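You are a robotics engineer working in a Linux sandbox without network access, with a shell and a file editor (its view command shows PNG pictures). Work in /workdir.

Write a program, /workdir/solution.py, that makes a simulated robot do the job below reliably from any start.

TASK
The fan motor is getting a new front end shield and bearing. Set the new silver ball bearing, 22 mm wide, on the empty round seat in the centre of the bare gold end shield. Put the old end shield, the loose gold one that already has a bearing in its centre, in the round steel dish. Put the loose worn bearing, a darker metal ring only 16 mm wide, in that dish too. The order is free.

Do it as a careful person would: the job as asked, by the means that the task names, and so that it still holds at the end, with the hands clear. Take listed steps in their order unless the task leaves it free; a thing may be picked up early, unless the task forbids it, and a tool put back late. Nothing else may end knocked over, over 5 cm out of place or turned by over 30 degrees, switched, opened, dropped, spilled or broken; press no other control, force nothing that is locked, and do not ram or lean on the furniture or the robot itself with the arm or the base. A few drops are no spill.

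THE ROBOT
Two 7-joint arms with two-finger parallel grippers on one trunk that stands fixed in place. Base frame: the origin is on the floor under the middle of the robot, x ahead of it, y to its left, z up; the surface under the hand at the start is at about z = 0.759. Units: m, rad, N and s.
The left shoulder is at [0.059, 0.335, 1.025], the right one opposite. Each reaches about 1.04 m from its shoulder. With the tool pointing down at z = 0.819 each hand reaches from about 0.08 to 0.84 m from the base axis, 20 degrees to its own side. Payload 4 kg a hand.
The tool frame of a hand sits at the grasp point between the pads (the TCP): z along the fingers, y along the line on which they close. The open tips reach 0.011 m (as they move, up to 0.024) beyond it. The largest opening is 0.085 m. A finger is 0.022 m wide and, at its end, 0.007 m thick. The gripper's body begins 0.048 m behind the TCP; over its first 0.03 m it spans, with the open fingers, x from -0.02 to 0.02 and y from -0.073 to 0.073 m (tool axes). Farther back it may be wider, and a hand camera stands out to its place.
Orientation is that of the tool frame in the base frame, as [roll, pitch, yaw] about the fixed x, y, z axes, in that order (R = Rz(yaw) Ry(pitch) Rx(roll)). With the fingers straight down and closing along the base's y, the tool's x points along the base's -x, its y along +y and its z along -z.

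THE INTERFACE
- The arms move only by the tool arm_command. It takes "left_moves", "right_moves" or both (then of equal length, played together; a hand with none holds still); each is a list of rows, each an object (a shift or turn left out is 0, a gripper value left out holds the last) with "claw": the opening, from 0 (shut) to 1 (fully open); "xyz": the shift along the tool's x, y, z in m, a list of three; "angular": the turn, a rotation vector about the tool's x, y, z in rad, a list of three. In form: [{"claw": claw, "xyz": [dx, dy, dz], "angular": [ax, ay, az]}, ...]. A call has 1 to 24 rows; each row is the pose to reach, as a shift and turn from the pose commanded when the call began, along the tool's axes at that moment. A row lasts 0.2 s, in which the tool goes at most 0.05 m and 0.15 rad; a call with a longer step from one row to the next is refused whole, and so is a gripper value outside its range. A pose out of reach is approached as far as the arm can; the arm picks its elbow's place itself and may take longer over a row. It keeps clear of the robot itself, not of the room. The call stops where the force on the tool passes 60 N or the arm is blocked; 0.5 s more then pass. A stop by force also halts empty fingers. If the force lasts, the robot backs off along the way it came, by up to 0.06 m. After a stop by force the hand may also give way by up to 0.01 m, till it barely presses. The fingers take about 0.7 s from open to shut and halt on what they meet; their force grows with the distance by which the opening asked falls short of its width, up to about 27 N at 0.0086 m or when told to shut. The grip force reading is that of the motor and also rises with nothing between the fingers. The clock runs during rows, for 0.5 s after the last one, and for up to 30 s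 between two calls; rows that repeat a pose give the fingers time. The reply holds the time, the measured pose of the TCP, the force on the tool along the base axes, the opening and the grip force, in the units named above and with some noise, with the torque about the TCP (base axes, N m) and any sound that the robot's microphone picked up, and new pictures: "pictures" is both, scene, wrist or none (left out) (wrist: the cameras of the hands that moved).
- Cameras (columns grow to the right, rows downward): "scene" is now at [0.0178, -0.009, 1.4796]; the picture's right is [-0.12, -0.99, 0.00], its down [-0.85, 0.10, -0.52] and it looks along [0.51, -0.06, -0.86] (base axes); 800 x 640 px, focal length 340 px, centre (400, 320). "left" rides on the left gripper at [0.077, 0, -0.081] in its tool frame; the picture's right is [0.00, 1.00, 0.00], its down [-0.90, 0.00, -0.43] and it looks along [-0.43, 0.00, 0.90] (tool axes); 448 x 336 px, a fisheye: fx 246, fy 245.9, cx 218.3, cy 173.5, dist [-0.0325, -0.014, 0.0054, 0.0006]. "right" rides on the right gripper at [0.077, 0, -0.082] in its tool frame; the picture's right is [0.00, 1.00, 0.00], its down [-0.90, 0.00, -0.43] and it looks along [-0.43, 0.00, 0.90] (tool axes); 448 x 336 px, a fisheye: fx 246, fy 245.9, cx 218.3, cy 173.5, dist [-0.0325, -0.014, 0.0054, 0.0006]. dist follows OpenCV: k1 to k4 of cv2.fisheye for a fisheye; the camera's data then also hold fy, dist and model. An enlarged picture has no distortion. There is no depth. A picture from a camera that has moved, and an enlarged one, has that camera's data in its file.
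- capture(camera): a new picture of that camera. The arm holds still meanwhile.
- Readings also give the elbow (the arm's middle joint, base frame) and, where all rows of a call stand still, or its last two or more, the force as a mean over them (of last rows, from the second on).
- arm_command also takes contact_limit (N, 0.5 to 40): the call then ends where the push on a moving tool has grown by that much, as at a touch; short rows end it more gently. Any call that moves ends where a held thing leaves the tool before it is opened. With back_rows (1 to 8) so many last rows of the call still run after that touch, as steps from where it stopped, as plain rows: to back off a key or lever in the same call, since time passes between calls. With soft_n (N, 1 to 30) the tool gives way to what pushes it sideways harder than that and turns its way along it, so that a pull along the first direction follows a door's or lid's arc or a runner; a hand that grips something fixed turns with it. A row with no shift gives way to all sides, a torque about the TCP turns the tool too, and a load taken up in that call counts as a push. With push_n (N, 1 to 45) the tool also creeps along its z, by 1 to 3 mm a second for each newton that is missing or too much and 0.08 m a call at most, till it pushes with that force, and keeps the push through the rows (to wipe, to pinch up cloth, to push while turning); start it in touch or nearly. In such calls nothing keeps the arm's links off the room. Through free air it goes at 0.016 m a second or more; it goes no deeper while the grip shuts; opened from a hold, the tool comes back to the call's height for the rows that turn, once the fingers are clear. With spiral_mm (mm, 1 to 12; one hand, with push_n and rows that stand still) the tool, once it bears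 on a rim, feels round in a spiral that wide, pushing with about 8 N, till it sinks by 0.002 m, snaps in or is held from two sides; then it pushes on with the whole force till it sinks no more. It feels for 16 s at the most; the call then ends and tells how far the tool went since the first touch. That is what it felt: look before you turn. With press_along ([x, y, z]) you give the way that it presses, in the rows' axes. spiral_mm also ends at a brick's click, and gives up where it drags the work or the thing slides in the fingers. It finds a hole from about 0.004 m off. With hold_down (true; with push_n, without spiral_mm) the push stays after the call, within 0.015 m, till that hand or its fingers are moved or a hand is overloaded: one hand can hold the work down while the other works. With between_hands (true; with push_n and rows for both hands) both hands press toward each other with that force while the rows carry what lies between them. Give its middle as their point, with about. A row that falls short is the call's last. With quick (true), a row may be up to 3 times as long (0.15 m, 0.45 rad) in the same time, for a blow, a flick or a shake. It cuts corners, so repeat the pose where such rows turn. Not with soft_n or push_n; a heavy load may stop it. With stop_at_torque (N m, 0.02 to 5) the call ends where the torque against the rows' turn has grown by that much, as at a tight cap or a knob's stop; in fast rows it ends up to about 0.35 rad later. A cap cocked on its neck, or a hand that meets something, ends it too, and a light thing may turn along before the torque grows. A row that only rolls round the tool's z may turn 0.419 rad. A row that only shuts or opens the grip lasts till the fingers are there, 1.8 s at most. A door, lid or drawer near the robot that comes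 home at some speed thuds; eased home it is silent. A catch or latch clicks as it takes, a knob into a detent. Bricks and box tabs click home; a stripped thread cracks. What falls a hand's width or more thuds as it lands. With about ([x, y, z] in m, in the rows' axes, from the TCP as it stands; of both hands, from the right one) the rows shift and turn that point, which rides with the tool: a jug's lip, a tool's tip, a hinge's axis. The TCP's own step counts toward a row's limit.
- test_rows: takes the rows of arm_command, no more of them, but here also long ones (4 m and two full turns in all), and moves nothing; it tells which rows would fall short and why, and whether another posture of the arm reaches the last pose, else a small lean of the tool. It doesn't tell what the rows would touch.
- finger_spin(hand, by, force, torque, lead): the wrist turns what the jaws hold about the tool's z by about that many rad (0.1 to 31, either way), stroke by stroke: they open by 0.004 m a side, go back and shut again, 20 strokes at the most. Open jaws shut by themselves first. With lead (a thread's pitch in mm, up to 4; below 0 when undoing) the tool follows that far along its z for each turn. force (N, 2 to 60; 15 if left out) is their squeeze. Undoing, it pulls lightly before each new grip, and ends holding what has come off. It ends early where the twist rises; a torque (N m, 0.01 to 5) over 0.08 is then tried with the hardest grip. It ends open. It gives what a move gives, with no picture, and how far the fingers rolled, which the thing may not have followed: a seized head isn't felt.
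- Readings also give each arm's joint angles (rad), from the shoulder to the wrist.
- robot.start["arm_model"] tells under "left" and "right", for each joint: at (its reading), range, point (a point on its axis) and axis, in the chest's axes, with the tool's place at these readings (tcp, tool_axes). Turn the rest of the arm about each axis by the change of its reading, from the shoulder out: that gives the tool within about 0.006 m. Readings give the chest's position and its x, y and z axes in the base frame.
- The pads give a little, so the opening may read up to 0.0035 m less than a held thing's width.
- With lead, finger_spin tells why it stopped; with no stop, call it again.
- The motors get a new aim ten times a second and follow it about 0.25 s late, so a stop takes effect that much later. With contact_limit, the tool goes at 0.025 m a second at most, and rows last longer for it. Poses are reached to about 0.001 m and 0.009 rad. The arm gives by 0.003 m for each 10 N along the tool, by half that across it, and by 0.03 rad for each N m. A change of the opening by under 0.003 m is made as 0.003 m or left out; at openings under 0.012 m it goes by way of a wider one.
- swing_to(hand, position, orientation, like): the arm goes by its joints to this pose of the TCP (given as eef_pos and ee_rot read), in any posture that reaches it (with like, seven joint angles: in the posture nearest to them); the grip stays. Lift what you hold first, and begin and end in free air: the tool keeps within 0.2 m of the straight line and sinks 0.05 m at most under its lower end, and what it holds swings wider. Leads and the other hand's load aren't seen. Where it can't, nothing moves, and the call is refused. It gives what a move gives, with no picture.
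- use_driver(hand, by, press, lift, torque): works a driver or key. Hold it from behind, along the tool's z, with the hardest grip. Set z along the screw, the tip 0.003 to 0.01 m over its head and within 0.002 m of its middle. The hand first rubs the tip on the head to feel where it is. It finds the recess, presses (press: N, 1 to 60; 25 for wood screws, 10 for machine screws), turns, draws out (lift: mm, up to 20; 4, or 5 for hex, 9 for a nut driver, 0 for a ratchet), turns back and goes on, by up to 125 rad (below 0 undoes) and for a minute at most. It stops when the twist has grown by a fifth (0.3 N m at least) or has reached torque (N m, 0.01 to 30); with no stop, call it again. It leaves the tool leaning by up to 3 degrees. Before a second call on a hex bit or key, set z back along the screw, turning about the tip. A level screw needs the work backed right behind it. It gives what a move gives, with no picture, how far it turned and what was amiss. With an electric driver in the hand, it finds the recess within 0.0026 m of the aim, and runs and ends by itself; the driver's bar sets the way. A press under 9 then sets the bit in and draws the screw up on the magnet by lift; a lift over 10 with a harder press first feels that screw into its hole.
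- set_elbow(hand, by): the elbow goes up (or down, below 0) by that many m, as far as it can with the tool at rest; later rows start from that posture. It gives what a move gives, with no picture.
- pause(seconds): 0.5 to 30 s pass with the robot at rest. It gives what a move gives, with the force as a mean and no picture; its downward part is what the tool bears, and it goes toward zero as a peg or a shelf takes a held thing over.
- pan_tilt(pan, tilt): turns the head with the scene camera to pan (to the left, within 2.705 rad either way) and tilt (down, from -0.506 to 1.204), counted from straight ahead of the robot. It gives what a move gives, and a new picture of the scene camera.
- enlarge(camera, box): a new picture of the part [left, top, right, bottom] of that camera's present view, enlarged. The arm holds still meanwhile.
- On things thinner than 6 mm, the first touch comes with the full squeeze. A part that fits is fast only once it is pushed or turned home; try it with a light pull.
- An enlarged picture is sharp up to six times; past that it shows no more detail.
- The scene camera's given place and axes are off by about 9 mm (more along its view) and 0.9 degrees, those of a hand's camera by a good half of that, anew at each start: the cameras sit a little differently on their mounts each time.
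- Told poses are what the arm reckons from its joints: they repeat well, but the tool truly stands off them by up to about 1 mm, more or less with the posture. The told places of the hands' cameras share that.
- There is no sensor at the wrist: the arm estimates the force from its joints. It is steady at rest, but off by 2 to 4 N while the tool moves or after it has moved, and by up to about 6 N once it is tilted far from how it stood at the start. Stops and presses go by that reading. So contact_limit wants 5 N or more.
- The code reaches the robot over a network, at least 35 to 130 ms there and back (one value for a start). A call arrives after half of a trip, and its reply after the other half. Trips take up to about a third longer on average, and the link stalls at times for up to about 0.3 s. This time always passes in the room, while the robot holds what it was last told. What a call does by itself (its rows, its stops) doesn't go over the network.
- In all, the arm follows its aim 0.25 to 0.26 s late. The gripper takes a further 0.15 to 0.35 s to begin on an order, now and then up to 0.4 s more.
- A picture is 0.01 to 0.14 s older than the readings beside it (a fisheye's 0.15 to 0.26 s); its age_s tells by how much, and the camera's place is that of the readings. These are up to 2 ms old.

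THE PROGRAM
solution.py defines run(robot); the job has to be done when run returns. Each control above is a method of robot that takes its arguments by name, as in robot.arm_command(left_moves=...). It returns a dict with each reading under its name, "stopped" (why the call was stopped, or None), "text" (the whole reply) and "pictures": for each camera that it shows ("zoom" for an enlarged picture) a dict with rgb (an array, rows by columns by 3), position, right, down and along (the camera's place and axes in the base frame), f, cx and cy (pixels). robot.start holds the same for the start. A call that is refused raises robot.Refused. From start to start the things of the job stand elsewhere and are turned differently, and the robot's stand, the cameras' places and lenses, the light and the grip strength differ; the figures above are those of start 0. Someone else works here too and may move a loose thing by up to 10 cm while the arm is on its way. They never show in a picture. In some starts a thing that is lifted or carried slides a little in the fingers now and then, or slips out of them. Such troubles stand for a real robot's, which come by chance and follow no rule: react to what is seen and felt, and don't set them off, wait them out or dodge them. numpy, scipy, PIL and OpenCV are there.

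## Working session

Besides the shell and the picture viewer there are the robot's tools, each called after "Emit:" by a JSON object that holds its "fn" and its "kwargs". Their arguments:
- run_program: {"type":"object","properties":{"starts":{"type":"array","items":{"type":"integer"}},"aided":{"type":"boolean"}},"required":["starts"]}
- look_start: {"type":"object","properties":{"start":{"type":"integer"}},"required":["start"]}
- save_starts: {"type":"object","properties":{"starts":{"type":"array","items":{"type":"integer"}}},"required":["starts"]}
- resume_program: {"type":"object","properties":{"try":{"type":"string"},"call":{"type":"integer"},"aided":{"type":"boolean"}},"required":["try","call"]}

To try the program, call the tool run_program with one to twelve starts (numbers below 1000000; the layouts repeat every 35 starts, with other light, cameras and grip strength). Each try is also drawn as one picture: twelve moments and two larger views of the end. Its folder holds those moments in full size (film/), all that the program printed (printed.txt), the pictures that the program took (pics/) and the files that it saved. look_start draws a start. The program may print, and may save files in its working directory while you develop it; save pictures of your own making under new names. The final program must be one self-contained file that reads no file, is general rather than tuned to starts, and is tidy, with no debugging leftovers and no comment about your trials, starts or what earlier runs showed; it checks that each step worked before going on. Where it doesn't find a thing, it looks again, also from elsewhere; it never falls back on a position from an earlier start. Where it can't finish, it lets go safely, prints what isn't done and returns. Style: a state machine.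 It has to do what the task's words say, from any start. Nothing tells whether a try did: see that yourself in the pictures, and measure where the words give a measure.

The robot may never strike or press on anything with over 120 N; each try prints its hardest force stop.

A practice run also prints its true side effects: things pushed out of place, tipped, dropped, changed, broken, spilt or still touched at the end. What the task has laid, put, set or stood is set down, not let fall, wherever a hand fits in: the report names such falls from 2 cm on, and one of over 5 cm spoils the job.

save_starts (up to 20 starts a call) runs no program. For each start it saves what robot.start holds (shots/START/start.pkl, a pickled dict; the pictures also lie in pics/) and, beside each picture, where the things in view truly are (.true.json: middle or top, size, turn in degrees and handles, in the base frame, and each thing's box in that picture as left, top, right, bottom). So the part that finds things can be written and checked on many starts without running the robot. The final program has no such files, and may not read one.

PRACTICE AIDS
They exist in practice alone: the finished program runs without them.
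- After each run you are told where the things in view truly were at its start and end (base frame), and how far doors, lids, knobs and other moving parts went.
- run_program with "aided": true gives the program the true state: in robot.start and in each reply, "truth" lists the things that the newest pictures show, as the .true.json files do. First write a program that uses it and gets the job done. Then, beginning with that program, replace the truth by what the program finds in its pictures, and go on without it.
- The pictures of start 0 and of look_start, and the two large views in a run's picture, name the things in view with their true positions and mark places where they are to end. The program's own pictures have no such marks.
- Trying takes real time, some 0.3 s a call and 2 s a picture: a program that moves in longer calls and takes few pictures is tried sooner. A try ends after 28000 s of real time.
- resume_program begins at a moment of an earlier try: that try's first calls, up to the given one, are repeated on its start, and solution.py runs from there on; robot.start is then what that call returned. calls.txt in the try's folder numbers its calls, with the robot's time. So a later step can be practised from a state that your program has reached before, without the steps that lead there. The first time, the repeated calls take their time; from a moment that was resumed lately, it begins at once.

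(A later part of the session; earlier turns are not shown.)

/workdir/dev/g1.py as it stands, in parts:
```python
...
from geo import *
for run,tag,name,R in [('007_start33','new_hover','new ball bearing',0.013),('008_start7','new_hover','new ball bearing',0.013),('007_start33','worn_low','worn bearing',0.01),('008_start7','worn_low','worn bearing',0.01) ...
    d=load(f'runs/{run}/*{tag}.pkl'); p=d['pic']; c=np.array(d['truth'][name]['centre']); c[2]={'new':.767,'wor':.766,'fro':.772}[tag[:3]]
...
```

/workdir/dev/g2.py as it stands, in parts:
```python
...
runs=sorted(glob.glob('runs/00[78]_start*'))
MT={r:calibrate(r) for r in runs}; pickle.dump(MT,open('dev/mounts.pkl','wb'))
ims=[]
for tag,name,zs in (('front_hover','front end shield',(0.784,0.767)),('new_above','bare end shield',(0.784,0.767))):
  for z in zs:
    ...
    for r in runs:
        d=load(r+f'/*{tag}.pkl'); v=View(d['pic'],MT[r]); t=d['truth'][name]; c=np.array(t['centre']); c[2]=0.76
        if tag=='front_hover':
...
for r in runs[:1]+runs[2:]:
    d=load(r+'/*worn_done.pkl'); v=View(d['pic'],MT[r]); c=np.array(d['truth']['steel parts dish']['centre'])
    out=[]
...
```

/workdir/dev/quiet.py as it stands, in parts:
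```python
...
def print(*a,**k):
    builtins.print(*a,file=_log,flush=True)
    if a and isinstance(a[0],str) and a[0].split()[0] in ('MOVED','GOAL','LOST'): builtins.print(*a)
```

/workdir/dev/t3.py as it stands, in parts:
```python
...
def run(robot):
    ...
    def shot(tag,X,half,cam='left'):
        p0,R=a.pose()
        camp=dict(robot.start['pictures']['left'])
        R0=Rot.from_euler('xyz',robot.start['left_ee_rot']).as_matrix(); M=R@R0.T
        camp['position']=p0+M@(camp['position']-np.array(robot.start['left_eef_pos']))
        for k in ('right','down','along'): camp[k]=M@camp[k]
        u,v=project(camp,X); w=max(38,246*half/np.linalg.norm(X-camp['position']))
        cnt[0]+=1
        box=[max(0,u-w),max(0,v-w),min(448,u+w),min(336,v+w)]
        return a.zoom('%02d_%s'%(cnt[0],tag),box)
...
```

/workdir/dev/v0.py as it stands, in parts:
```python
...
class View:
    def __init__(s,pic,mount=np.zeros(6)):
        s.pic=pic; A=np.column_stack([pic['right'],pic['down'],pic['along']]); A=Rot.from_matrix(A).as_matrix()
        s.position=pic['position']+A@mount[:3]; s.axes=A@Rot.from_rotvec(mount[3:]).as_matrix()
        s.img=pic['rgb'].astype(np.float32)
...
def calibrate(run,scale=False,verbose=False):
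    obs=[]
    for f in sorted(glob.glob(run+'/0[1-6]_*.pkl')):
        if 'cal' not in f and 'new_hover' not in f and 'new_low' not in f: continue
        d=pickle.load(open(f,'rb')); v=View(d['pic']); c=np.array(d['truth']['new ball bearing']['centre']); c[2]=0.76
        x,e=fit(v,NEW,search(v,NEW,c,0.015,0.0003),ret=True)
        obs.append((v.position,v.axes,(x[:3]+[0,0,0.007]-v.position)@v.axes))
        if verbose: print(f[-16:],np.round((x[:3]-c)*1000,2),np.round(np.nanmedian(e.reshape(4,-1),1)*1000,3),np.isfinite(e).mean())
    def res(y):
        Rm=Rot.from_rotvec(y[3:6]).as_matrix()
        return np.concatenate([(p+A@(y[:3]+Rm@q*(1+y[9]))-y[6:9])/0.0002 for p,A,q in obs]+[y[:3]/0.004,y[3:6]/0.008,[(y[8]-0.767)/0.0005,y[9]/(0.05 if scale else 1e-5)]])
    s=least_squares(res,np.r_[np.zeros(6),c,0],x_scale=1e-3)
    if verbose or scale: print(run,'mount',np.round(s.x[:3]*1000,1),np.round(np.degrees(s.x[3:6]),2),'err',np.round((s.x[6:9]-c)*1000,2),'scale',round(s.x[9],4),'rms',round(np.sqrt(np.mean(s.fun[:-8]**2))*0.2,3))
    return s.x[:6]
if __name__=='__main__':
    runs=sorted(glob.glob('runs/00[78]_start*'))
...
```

View /workdir/pics/m.png

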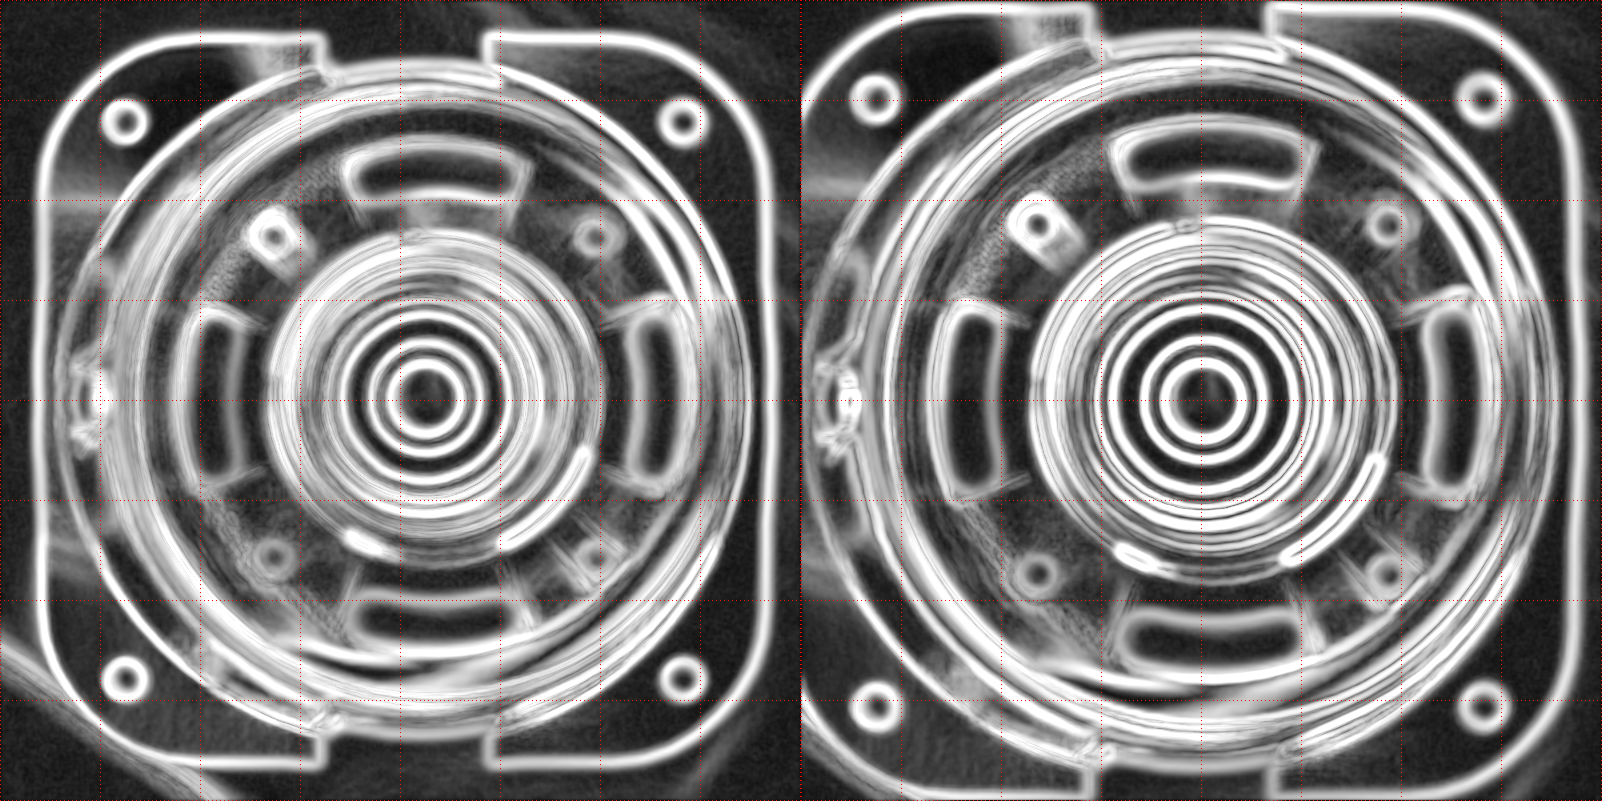

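View /workdir/pics/m2.png

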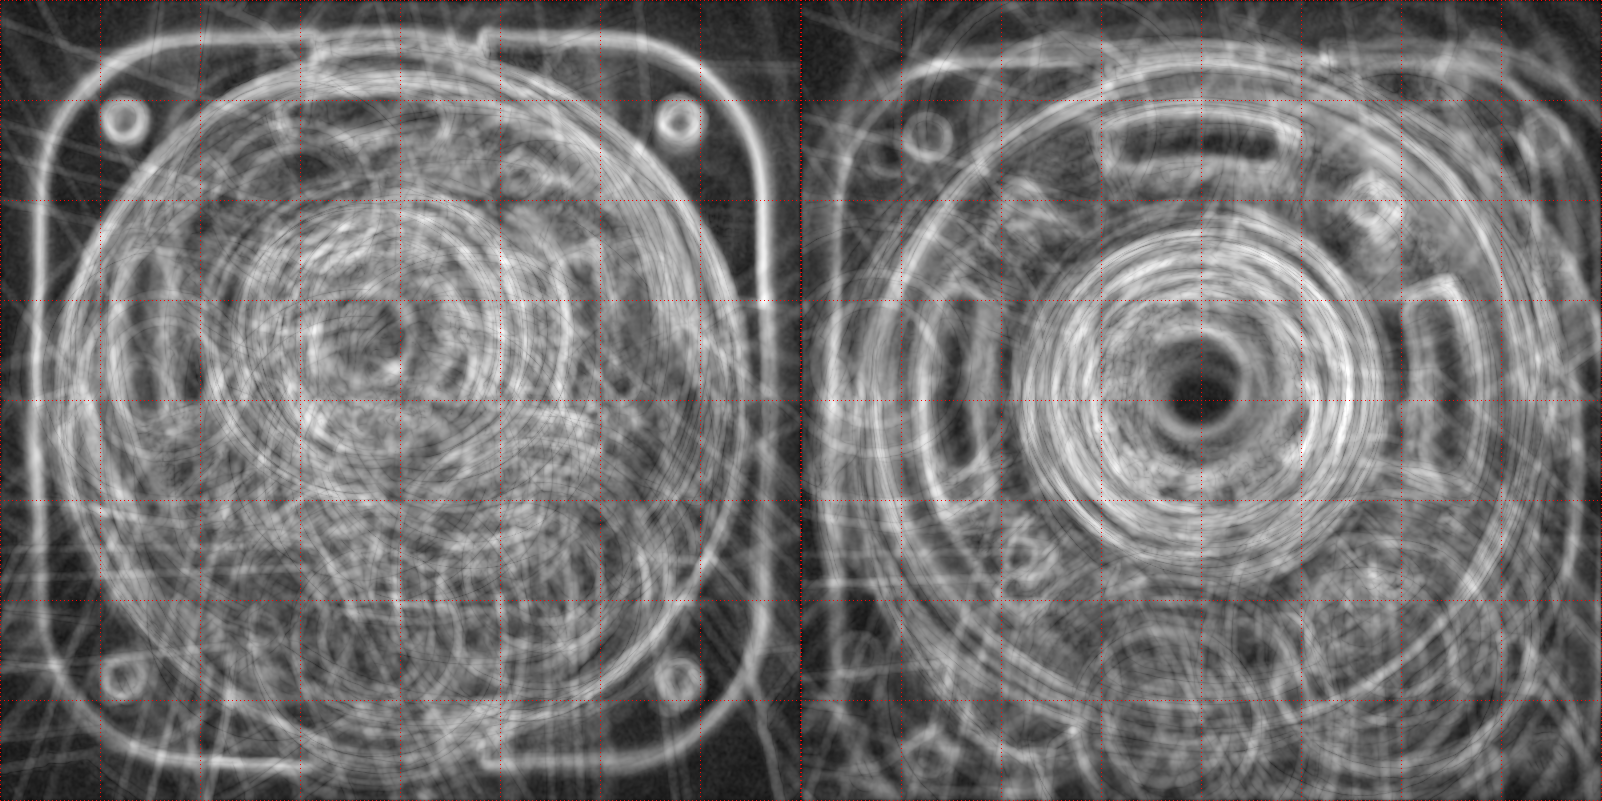

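```bash
cd /workdir; cat > dev/p1_head.py <<'E'
"""Fit a fan motor's new bearing and put the old parts in the dish.

The head camera finds the parts, the left hand's camera measures them by their
edges, and the left hand moves them one by one.  A state machine runs the job;
each step is checked by sight or by touch before the next one begins.
"""
from dataclasses import dataclass, field, replace

import cv2
import numpy as np
from scipy.optimize import least_squares
from scipy.spatial.transform import Rotation

BENCH = 0.760                    # height of the cloth that the parts lie on
SEAT_HEIGHT = 0.0072             # of the seat, over the foot of an end shield
DISH_FLOOR = 0.014               # of the dish's floor, over its foot
UP = np.array([0.0, 0.0, 1.0])


# ------------------------------------------------------------------ geometry

def turn(vector):
    return Rotation.from_rotvec(vector).as_matrix()


def heading(angle):
    return np.array([np.cos(angle), np.sin(angle), 0.0])


def bearing_of(vector):
    return np.arctan2(vector[1], vector[0])


def wrap(angle):
    return (angle + np.pi) % (2 * np.pi) - np.pi


def apart(a, b):
    """Horizontal distance between two points."""
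    return float(np.hypot(a[0] - b[0], a[1] - b[1]))


@dataclass
class Pose:
    """A frame: the tool's, or a part's with the origin in the middle of its foot."""
    position: np.ndarray
    axes: np.ndarray = field(default_factory=lambda: np.eye(3))
    quality: float = 0.0         # of a part that was seen: the share of its edges found

    def __matmul__(self, other):
        return Pose(self.carry(other.position), self.axes @ other.axes)

    def inverse(self):
        return Pose(-self.axes.T @ self.position, self.axes.T)

    def carry(self, points):
        return points @ self.axes.T + self.position

    def shifted(self, shift):
        return replace(self, position=self.position + shift)

    @property
    def slant(self):
        return float(np.arccos(np.clip(abs(self.axes[2, 2]), 0.0, 1.0)))


# ----------------------------------------------------------------- the parts

def arc(radius, count, centre=(0.0, 0.0), span=2 * np.pi):
    """Edge points as rows of x, y and the direction of the edge."""
    a = (np.arange(count) + 0.5) * span / count
    return np.column_stack([centre[0] + radius * np.cos(a), centre[1] + radius * np.sin(a),
                            -np.sin(a), np.cos(a)])


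def rings(*radii, count=40):
    return np.vstack([arc(radius, count) for radius in radii])


def flange_edges():
    """The rounded square rim of an end shield, and its four screw holes."""
    half, corner, hole = 0.0362, 0.015, 0.0279
    side = [[half, s, 0.0, 1.0] for s in (-0.020, -0.017, -0.014, -0.011, 0.011, 0.014, 0.017, 0.020)]
    quarter = np.vstack([side, arc(corner, 12, (half - corner,) * 2, np.pi / 2),
                         arc(0.00185, 12, (hole, hole))])
    turns = [turn(UP * k * np.pi / 2)[:2, :2].T for k in range(4)]
    return np.vstack([np.hstack([quarter[:, :2] @ t, quarter[:, 2:] @ t]) for t in turns])


@dataclass(frozen=True, eq=False)
class Shape:
    edges: np.ndarray            # of its top face
    height: float
    radius: float
    grain: float                 # the size of the detail by which it is searched for
    square: bool = False

    def outline(self, pose):
        """Edge points and their directions in the base frame."""
        flat = np.zeros((len(self.edges), 1))
        return (pose.carry(np.hstack([self.edges[:, :2], flat + self.height])),
                np.hstack([self.edges[:, 2:], flat]) @ pose.axes.T)

    def top(self, pose):
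        return pose.carry(UP * self.height)


NEW, WORN, OLD, BARE, DISH = "new bearing", "worn bearing", "old end shield", "bare end shield", "dish"
SHIELD = Shape(flange_edges(), 0.024, 0.046, 0.0008, square=True)
SHAPES = {
    NEW: Shape(rings(0.00392, 0.0058, 0.00911, 0.01065), 0.007, 0.011, 0.0004),
    WORN: Shape(rings(0.00395, 0.00795), 0.006, 0.008, 0.0004),
    OLD: SHIELD,
    BARE: SHIELD,
    DISH: Shape(rings(0.0743, count=120), 0.042, 0.076, 0.0015),
}
E
cat > dev/p2_vision.py <<'E'


# -------------------------------------------------------------------- vision

def pixels(camera, local):
    """Where points in a camera's own axes show in its picture."""
    x, y, z = np.moveaxis(local, -1, 0)
    scale = 1.0 / np.maximum(z, 1e-3)
    if camera.get("model") == "fisheye":
        radius = np.hypot(x, y) + 1e-9
        angle = np.arctan2(radius, z)
        scale = angle * np.polyval([*camera["dist"][::-1], 1.0], angle ** 2) / radius
    return np.stack([camera["cx"] + camera["f"] * x * scale,
                     camera["cy"] + camera.get("fy", camera["f"]) * y * scale], -1)


def camera_pose(picture):
    axes = np.column_stack([picture["right"], picture["down"], picture["along"]])
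    return Pose(np.array(picture["position"], float), Rotation.from_matrix(axes).as_matrix())


def sample(image, uv):
    uv = uv.astype(np.float32)
    return cv2.remap(image, uv[..., 0], uv[..., 1], cv2.INTER_LINEAR)


class View:
    """A picture, with the means to find parts in it by their edges."""

    def __init__(self, picture, correction=None, blockers=()):
        self.picture = picture
        self.camera = camera_pose(picture) @ (correction or Pose(np.zeros(3)))
        self.image = cv2.GaussianBlur(picture["rgb"].astype(np.float32), (0, 0), 0.9)
        self.gx = cv2.Sobel(self.image, -1, 1, 0) / 8
        self.gy = cv2.Sobel(self.image, -1, 0, 1) / 8
        self.noise = max(0.5, float(np.percentile(np.hypot(self.gx, self.gy).sum(2) / 1.7, 30)))
        self.clear = np.zeros(self.image.shape[:2], np.float32)
        self.clear[3:-3, 3:-3] = 1.0
        for corners in blockers:
            hull = cv2.convexHull(np.clip(self.project(corners), -2e4, 2e4).astype(np.int32))
            cv2.fillConvexPoly(self.clear, hull, 0.0)

    def project(self, points):
        return pixels(self.picture, (points - self.camera.position) @ self.camera.axes)

    def scale(self, point):
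        """Pixels to the metre at a point."""
        return self.picture["f"] / max(0.02, (point - self.camera.position) @ self.camera.axes[:, 2])

    def onto(self, points, height):
        """Follow the lines of sight through points to a level plane."""
        rays = points - self.camera.position
        return self.camera.position + rays * ((height - self.camera.position[2]) / rays[..., 2:])

    def colour(self, points):
        return np.median(sample(self.image, self.project(points)[None])[0], axis=0)

    def propose(self, shape, centre, span, attitudes, count):
        """The poses near a place at which the picture's edges run most like the shape's."""
        level = centre[2] + shape.height
        step, rim = shape.grain, int(1.2 * shape.radius / shape.grain)
        ticks = np.arange(-int(span / step) - rim, int(span / step) + rim + 1) * step
        grid = np.stack(np.broadcast_arrays(centre[0] + ticks, centre[1] + ticks[:, None], level), -1)
        uv = self.project(grid)
        plan = sample(cv2.GaussianBlur(self.image, (0, 0), 0.4 * step * self.scale(centre)), uv)
        plan = cv2.GaussianBlur(plan, (0, 0), 0.7)
        gx, gy = cv2.Sobel(plan, -1, 1, 0) / 8, cv2.Sobel(plan, -1, 0, 1) / 8
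        weight = cv2.erode(sample(self.clear, uv), np.ones((5, 5))) / (
            (gx * gx + gy * gy).sum(2) + (3 * self.noise) ** 2)
        even, odd = (gx * gx - gy * gy).sum(2) * weight, (2 * gx * gy).sum(2) * weight
        middle = np.array([centre[0], centre[1], level])
        scores = []
        for axes in attitudes:
            points, directions = shape.outline(Pose(middle - axes @ UP * shape.height, axes))
            flat = self.onto(points, level)
            along = (self.onto(points + 1e-4 * directions, level) - flat) @ [1, 1j, 0]
            cells = np.clip(np.round((flat - middle)[:, :2] / step).astype(int) + rim, 0, 2 * rim)
            kernel = np.zeros((2 * rim + 1,) * 2, complex)
            np.add.at(kernel, (cells[:, 1], cells[:, 0]), -(along / abs(along)) ** 2 / len(cells))
            score = cv2.filter2D(even, -1, kernel.real) + cv2.filter2D(odd, -1, kernel.imag)
            scores.append(score[rim:-rim, rim:-rim])
        best, which = np.max(scores, 0), np.argmax(scores, 0)
        poses = []
        for _ in range(count):
            row, column = np.unravel_index(best.argmax(), best.shape)
            if best[row, column] < 0.12:
                break
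            axes = attitudes[which[row, column]]
            poses.append(Pose(grid[row + rim, column + rim] - axes @ UP * shape.height, axes))
            cv2.circle(best, (int(column), int(row)), rim // 2, -1.0, -1)
        return poses

    def edges_near(self, shape, pose, window):
        """For each edge point: its pixel, its normal, and how far along that an edge lies."""
        points, directions = shape.outline(pose)
        uv = self.project(points)
        normal = (self.project(points + 1e-4 * directions) - uv)[:, ::-1] * [1, -1]
        normal /= np.linalg.norm(normal, axis=1, keepdims=True) + 1e-12
        offsets = np.arange(-int(2 * window) - 1, int(2 * window) + 2) / 2
        track = uv[:, None] + offsets[:, None] * normal[:, None]
        gx, gy = sample(self.gx, track), sample(self.gy, track)
        nx, ny = normal[:, 0, None, None], normal[:, 1, None, None]
        across = np.linalg.norm(gx * nx + gy * ny, axis=2)
        askew = np.linalg.norm(gx * ny - gy * nx, axis=2)
        left, here, right = across[:, :-2], across[:, 1:-1], across[:, 2:]
        edge = (here >= left) & (here >= right) & (here > 2 * self.noise) & (here > 2 * askew[:, 1:-1])
        pick = np.arange(len(uv)), (edge * here * (1 - 0.5 * (offsets[1:-1] / window) ** 2)).argmax(1)
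        bend = np.minimum(left[pick] - 2 * here[pick] + right[pick], -1e-6)
        offset = offsets[1:-1][pick[1]] + np.clip(0.25 * (left[pick] - right[pick]) / bend, -0.5, 0.5)
        visible = sample(self.clear, uv[None])[0] > 0.9
        return uv, normal, offset, edge[pick] & visible, visible

    def fit(self, shape, pose, slack):
        """Draw a pose onto the edges; slack is the leeway of its height and of its slant."""
        start, scale = pose, self.scale(pose.position)
        tolerance = max(0.9, 0.5 * shape.grain * scale)
        stiffness = 1.0 / np.array([0.1, 0.1, slack[0], slack[1], slack[1], 1.0 if shape.square else 1e-3])
        change = np.zeros(6)

        def posed(values):
            axes = turn(values[3:]) @ start.axes
            return Pose(shape.top(start) + values[:3] - axes @ UP * shape.height, axes)

        for width in (5, 4, 3, 2, 2, 1.5, 1, 1):
            uv, normal, offset, found, _ = self.edges_near(shape, posed(change), width * tolerance)
            slopes = np.column_stack([
                ((self.project(shape.outline(posed(change + step))[0]) - uv) * normal).sum(1) / 1e-5
                for step in np.eye(6) * 1e-5])
            step = np.zeros(6)
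            for _ in range(4):
                weight = found / (tolerance ** 2 + ((offset - slopes @ step) * 4 / width) ** 2)
                step = np.linalg.solve((slopes.T * weight) @ slopes + np.diag(stiffness ** 2),
                                       (slopes.T * weight) @ offset - stiffness ** 2 * change)
            change += step
        pose = posed(change)
        _, _, offset, found, visible = self.edges_near(shape, pose, 1.5 * tolerance)
        pose.quality = (found & (abs(offset) < tolerance)).sum() / max(visible.sum(), 0.5 * len(visible))
        return pose

    def find(self, shape, centre, span, rises=(0.0,), attitudes=(np.eye(3),), slack=(0.002, 0.005), count=2):
        """Poses of the shape near a place, the best first."""
        if shape.square:
            attitudes = [axes @ turn(UP * a) for axes in attitudes for a in np.arange(15) * np.pi / 30]
        poses = [self.fit(shape, guess, slack) for rise in rises
                 for guess in self.propose(shape, centre + UP * rise, span, attitudes, count)]
        return sorted(poses, key=lambda pose: -pose.quality)
E
cat > dev/e1.py <<'E'
import pickle,glob,time,sys
exec(open('dev/p1_head.py').read()+open('dev/p2_vision.py').read())
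MT=pickle.load(open('dev/mounts.pkl','rb'))
TN={NEW:'new ball bearing',WORN:'worn bearing',OLD:'front end shield',BARE:'bare end shield',DISH:'steel parts dish'}
def load(pat): return pickle.load(open(sorted(glob.glob(pat))[0],'rb'))
def corr(r): return Pose(MT[r][:3],turn(MT[r][3:]))
def foot(t): return np.array([t['centre'][0],t['centre'][1],t['foot_top_z'][0]])
if __name__=='__main__':
  for tag,name in (('new_hover',NEW),('worn_hover',WORN),('worn_low',WORN),('front_hover',OLD),('new_done',BARE),('new_done',NEW),('worn_done',WORN),('worn_done',DISH),('front_done',OLD),('front_done',WORN)):
    print(tag,name); 
    for r in MT:
        fs=sorted(glob.glob(r+f'/*{tag}.pkl'))
        if not fs: continue
        d=pickle.load(open(fs[-1],'rb')); v=View(d['pic'],corr(r)); t=d['truth'][TN[name]]; c=foot(t); t0=time.time()
        ps=v.find(SHAPES[name],c+[0.005,0.005,0],0.03,slack=(0.005,0.1))
        if not ps: print('   none',r); continue
        p=ps[0]
        print('  ',r[-2:],np.round((p.position-c)*1000,1),'sl %.0f'%np.degrees(p.slant),'yaw %.1f'%((np.degrees(bearing_of(p.axes[:,0]))-t['yaw']+45)%90-45) if SHAPES[name].square else '',' '.join('%.2f'%q.quality for q in ps),end=';')
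    print(' t %.2f'%(time.time()-t0))
E
python3 dev/e1.py
```

```text
new_hover new bearing
   33 [0.4 0.5 0.2] sl 0  1.00 0.25;   15 [-0.3 -0.   0.5] sl 0  1.00 0.26;   16 [-0.2  0.3  0.1] sl 0  1.00 0.24;   17 [0.7 0.5 0.3] sl 0  1.00 0.23;   t2 [0.4 0.6 0.1] sl 0  1.00 0.28;   20 [-0.2 -0.5  0.6] sl 0  1.00 0.24;   27 [ 0.3 -0.1  0.4] sl 0  1.00 0.25;   31 [ 0.5 -0.3  0.7] sl 0  1.00 0.26;   t7 [-0.4  0.6  0.1] sl 0  1.00 0.21; t 0.05
worn_hover worn bearing
   33 [0.  0.6 1.1] sl 1  0.96 0.35;   15 [-0.7  0.2  0.8] sl 1  1.00 0.29;   16 [ 0.  -0.1  0.1] sl 3  0.95 0.40;   17 [0.9 0.5 0.7] sl 2  0.96 0.41;   t2 [1.  0.8 0.9] sl 1  0.95 0.31;   20 [-0.1 -0.9  0.5] sl 1  0.94 0.28;   27 [ 0.7 -0.3  1.6] sl 2  0.94 0.26;   31 [ 0.3 -0.2  1.2] sl 2  0.96 0.33;   t7 [-0.4  0.4  0.4] sl 2  0.94 0.33; t 0.03
worn_low worn bearing
   33 [ 0.1  0.1 -2.1] sl 0  0.93 0.31;   15 [-0.5  0.6  0.3] sl 1  0.81 0.33;   16 [ 0.3  0.3 -0.4] sl 2  0.95 0.33;   17 [1.2 0.8 0. ] sl 2  0.95 0.41;   t2 [0.9 1.  0.4] sl 2  0.96 0.36;   20 [-0.3 -0.4  0.3] sl 2  0.91 0.39;   27 [ 0.6 -0.2  1.2] sl 2  0.97 0.35;   31 [ 0.3 -0.4  0.5] sl 2  0.93 0.30;   t7 [-0.3  0.7 -0.1] sl 3  0.97 0.35; t 0.04
front_hover old end shield
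   33 [ 0.7  0.5 -0.8] sl 0 yaw -0.8 0.89 0.23;   15 [-0.5  0.6 -0.4] sl 0 yaw -0.1 0.87 0.19;   16 [-0.6 -0.1 -1.1] sl 0 yaw 0.6 0.97 0.24;   17 [-0.4  0.8 -0.6] sl 0 yaw 1.1 0.87 0.19;   t2 [ 0.4  1.1 -0.5] sl 0 yaw 0.0 0.88 0.20;   20 [-0.4 -0.2 -0.6] sl 0 yaw 0.3 0.95 0.16;   27 [0.5 0.8 0. ] sl 1 yaw -0.1 0.91 0.19;   31 [0.1 0.5 0. ] sl 0 yaw -0.2 0.91 0.21;   t7 [-0.3  1.4 -0.8] sl 0 yaw -0.2 0.95 0.18; t 0.19
new_done bare end shield
   33 [-0.2  1.  -0.4] sl 0 yaw -0.7 0.82 0.23;   15 [-0.6  0.3 -0.3] sl 0 yaw 0.4 0.83 0.21;   16 [-0.6  0.1 -0.4] sl 1 yaw 0.1 0.87 0.20;   17 [ 0.3  0.7 -0.4] sl 0 yaw 0.7 0.88 0.20;   t2 [ 0.2  0.7 -0.3] sl 0 yaw 0.3 0.84 0.29;   20 [-0.3  0.  -0.6] sl 0 yaw 0.7 0.82 0.16;   27 [1.  0.4 0.2] sl 0 yaw 0.3 0.81 0.24;   31 [-0.3  0.3  0.3] sl 0 yaw -0.5 0.87 0.26;   t7 [-0.5  0.5 -0.6] sl 0 yaw -0.5 0.89 0.25; t 0.23
new_done new bearing
   33 [-0.3  1.   0.3] sl 0  0.99 0.13;   15 [-0.7  0.3  0. ] sl 0  0.99 0.23;   16 [-1.1  0.2 -0.6] sl 0  0.99 0.13;   17 [0.1 0.6 0.4] sl 0  0.99 0.15;   t2 [0.2 0.7 0.2] sl 0  1.00 0.21;   20 [-0.3 -0.1  0.1] sl 0  0.99 0.12;   27 [0.6 0.5 0.3] sl 0  1.00 0.13;   31 [-0.2  0.3  1. ] sl 0  0.99 0.19;   t7 [-0.6  0.4 -0.1] sl 0  1.00 0.12; t 0.04
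worn_done worn bearing
   33 [0.4 0.7 4. ] sl 0  0.72 0.38;   16 [0.3 0.1 2. ] sl 0  0.59 0.40;   17 [0.9 0.4 2.7] sl 0  0.71 0.36;   t2 [0.7 0.8 4.7] sl 1  0.70 0.31;   20 [ 0.3 -0.6  1.8] sl 0  0.64 0.25;   27 [1.8 0.2 4.5] sl 0  0.81 0.33;   31 [ 1.2 -0.3  4.8] sl 1  0.70 0.19;   t7 [0.5 0.5 3.7] sl 1  0.65 0.31; t 0.03
worn_done dish
   33 [  3.  -22.    0.7] sl 2  0.35 0.17;   16 [ 0.2 -0.1 -1.1] sl 2  0.79;   17 [ 0.1 -0.4 -0.6] sl 1  0.64;   t2 [ 5.3 -0.9 -0.5] sl 2  0.45 0.16;   20 [-0.2 -1.4 -0.6] sl 2  0.54 0.10;   27 [ 1.  -0.4  0.3] sl 1  0.58;   31 [ 0.7 -0.5 -0.1] sl 1  0.72 0.17;   t7 [ 0.2  0.7 -0.7] sl 2  0.72; t 0.03
front_done old end shield
   33 [ 1.1  1.2 -0.3] sl 2 yaw -0.8 0.62 0.27;   15 [-0.   0.6 -0.1] sl 1 yaw 0.5 0.54 0.29;   16 [ 1.2 -0.8  1.6] sl 4 yaw 0.3 0.41 0.25;   17 [2.  0.9 0.2] sl 3 yaw 0.7 0.60 0.31;   t2 [1.6 0.3 0.7] sl 3 yaw -0.5 0.55 0.20;   20 [-0.7 -1.2 -0.4] sl 2 yaw 0.1 0.67 0.23;   27 [ 0.8  0.3 -0.2] sl 1 yaw 0.4 0.62 0.28;   31 [ 1.1  0.2 -0.3] sl 1 yaw -0.3 0.55 0.26;   t7 [ 0.1  1.5 -0.7] sl 1 yaw 0.0 0.48 0.25; t 0.19
front_done worn bearing
   33 [-0.   0.5 -0.1] sl 1  1.00 0.36;   15 [-0.5  0.2 -0.7] sl 0  0.95 0.46;   16 [ 0.2 -0.2 -2. ] sl 1  1.00 0.45;   17 [ 1.3  1.3 -0.4] sl 1  0.99 0.31;   t2 [0.3 1.1 0.1] sl 1  0.95 0.25;   20 [ 0.3 -0.4 -1.1] sl 1  0.96 0.26;   27 [1.2 0.6 1.4] sl 1  0.88 0.34;   31 [ 0.8 -0.4 -0.4] sl 2  1.00 0.25;   t7 [ 0.3  0.2 -2.3] sl 1  0.95 0.35; t 0.03
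```

```bash
cd /workdir; cat > dev/p3_hand.py <<'E'


# ---------------------------------------------------------- the hand's shape

FULL_OPENING = 0.085
PAD_HALF = 0.0105                # half the width of a fingertip
WRIST_BACK = 0.31                # from the TCP back to the wrist


def tip_reach(opening):
    """How far beyond the TCP the fingertips are; they swing out on links as they shut."""
    return -0.0329 + np.sqrt(0.057 ** 2 - (opening / 2 - 0.006) ** 2)


def block(*sections):
    """Points on a bar with the given cross-sections (z, x from, x to, y from, y to)."""
    rows = np.vstack([np.linspace(a, b, 2 + int(abs(b[0] - a[0]) / 0.005))
                      for a, b in zip(sections, sections[1:])])
    shares = np.linspace(0, 1, 5)
    return np.array([[x0 + u * (x1 - x0), y0 + v * (y1 - y0), z] for z, x0, x1, y0, y1 in rows
                     for u in shares for v in shares[::2] if u in (0, 1) or v in (0, 1)])


def hand_parts(opening):
    """The convex parts of the gripper as points in the tool frame; the camera comes last."""
    tip, face = tip_reach(opening), opening / 2
    finger = [
        block((tip, -PAD_HALF, PAD_HALF, face, face + 0.0075), (tip - 0.038, -0.011, 0.011, face, face + 0.0075)),
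        block((tip - 0.016, -0.007, 0.007, face + 0.007, face + 0.013),
              (tip - 0.040, -0.0135, 0.0135, face + 0.002, face + 0.024),
              (tip - 0.055, -0.0135, 0.0135, face + 0.002, face + 0.031)),
        block((tip - 0.039, -0.02, 0.02, face + 0.001, face + 0.014), (-0.078, -0.02, 0.02, 0.007, 0.02)),
        block((tip - 0.05, -0.012, 0.012, face + 0.018, face + 0.031), (-0.085, -0.012, 0.012, 0.045, 0.068)),
    ]
    body = block((-0.072, -0.03, 0.03, -0.04, 0.04), (-0.14, -0.04, 0.04, -0.04, 0.04))
    camera = block((-0.066, 0.06, 0.095, -0.02, 0.02), (-0.11, 0.04, 0.105, -0.02, 0.02))
    return finger + [part * [1, -1, 1] for part in finger] + [body, camera]


def tool_axes(azimuth, tilt):
    """Fingers down, leaning forward by tilt along the azimuth, with the camera in front."""
    return Rotation.from_euler("xyz", [np.pi, -tilt, azimuth]).as_matrix()
E
cat > dev/e2.py <<'E'
exec(open('dev/e1.py').read().split("if __name__")[0]); exec(open('dev/p3_hand.py').read())
def mkview(d,r):
    rep=d['rep']
    return View(d['pic'],corr(r),blockers(d))
def blockers(d):
    cam=camera_pose(d['pic'])
    tool=cam@MOUNT.inverse()
    return [tool.carry(p) for p in hand_parts(d.get('w',0.085))[:-2]]
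s=pickle.load(open('shots/0/start.pkl','rb'))
MOUNT=Pose(np.array(s['left_eef_pos']),Rotation.from_euler('xyz',s['left_ee_rot']).as_matrix()).inverse()@camera_pose(s['pictures']['left'])
def draw(v,shape,p,im=None):
    if im is None:
        im=v.picture['rgb'].copy(); im[v.clear<0.5]=im[v.clear<0.5]//2+np.uint8([0,70,0])
    tol=max(0.9,0.5*shape.grain*v.scale(p.position))
    uv,n,o,f,vis=v.edges_near(shape,p,1.5*tol)
    for q,g in zip(uv,f&(abs(o)<tol)): cv2.circle(im,(int(round(q[0])),int(round(q[1]))),1,(0,255,0) if g else (255,0,0),-1)
    return im
def grid(ims,cols,size=400):
    ims=[cv2.resize(cv2.copyMakeBorder(i,0,max(i.shape[:2])-i.shape[0],0,max(i.shape[:2])-i.shape[1],0),(size,size),interpolation=cv2.INTER_AREA) for i in ims]
    while len(ims)%cols: ims.append(ims[0]*0)
    cv2.imwrite('pics/m.png',np.vstack([np.hstack(ims[i:i+cols]) for i in range(0,len(ims),cols)])[:,:,::-1])
if __name__=='__main__':
    ims=[]
    for r,tag,name,w in (('runs/007_start33','worn_done',DISH,.085),('runs/008_start2','worn_done',DISH,.085),('runs/008_start16','front_done',OLD,.085),('runs/008_start20','worn_above',DISH,.0157),('runs/008_start2','front_above',DISH,.0693),('runs/008_start2','new_above',BARE,.022)):
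        d=load(r+f'/*{tag}.pkl'); d['w']=w; v=mkview(d,r); c=foot(d['truth'][TN[name]])
        ps=v.find(SHAPES[name],c+[0.005,0.005,0],0.03); print(np.round((ps[0].position-c)*1000,1),[round(p.quality,2) for p in ps],v.noise)
        ims.append(draw(v,SHAPES[name],ps[0]))
    grid(ims,3,500)
E
python3 dev/e2.py
```

```text
[  2.9 -22.5   0.8] [np.float64(0.34), np.float64(0.2)] 0.7795780301094055
[ 5.7 -0.2  0.1] [np.float64(0.53)] 0.7687322497367859
[ 0.2  0.1 -0.5] [np.float64(0.5), np.float64(0.2)] 1.1157586574554443
[ 0.6 -1.1 -0.5] [np.float64(0.83)] 0.6644604206085205
[1.5 0.6 0.3] [np.float64(0.74)] 0.8270629048347473
[ 1.7  1.2 -1.2] [np.float64(0.37), np.float64(0.2)] 0.6553835868835449
```

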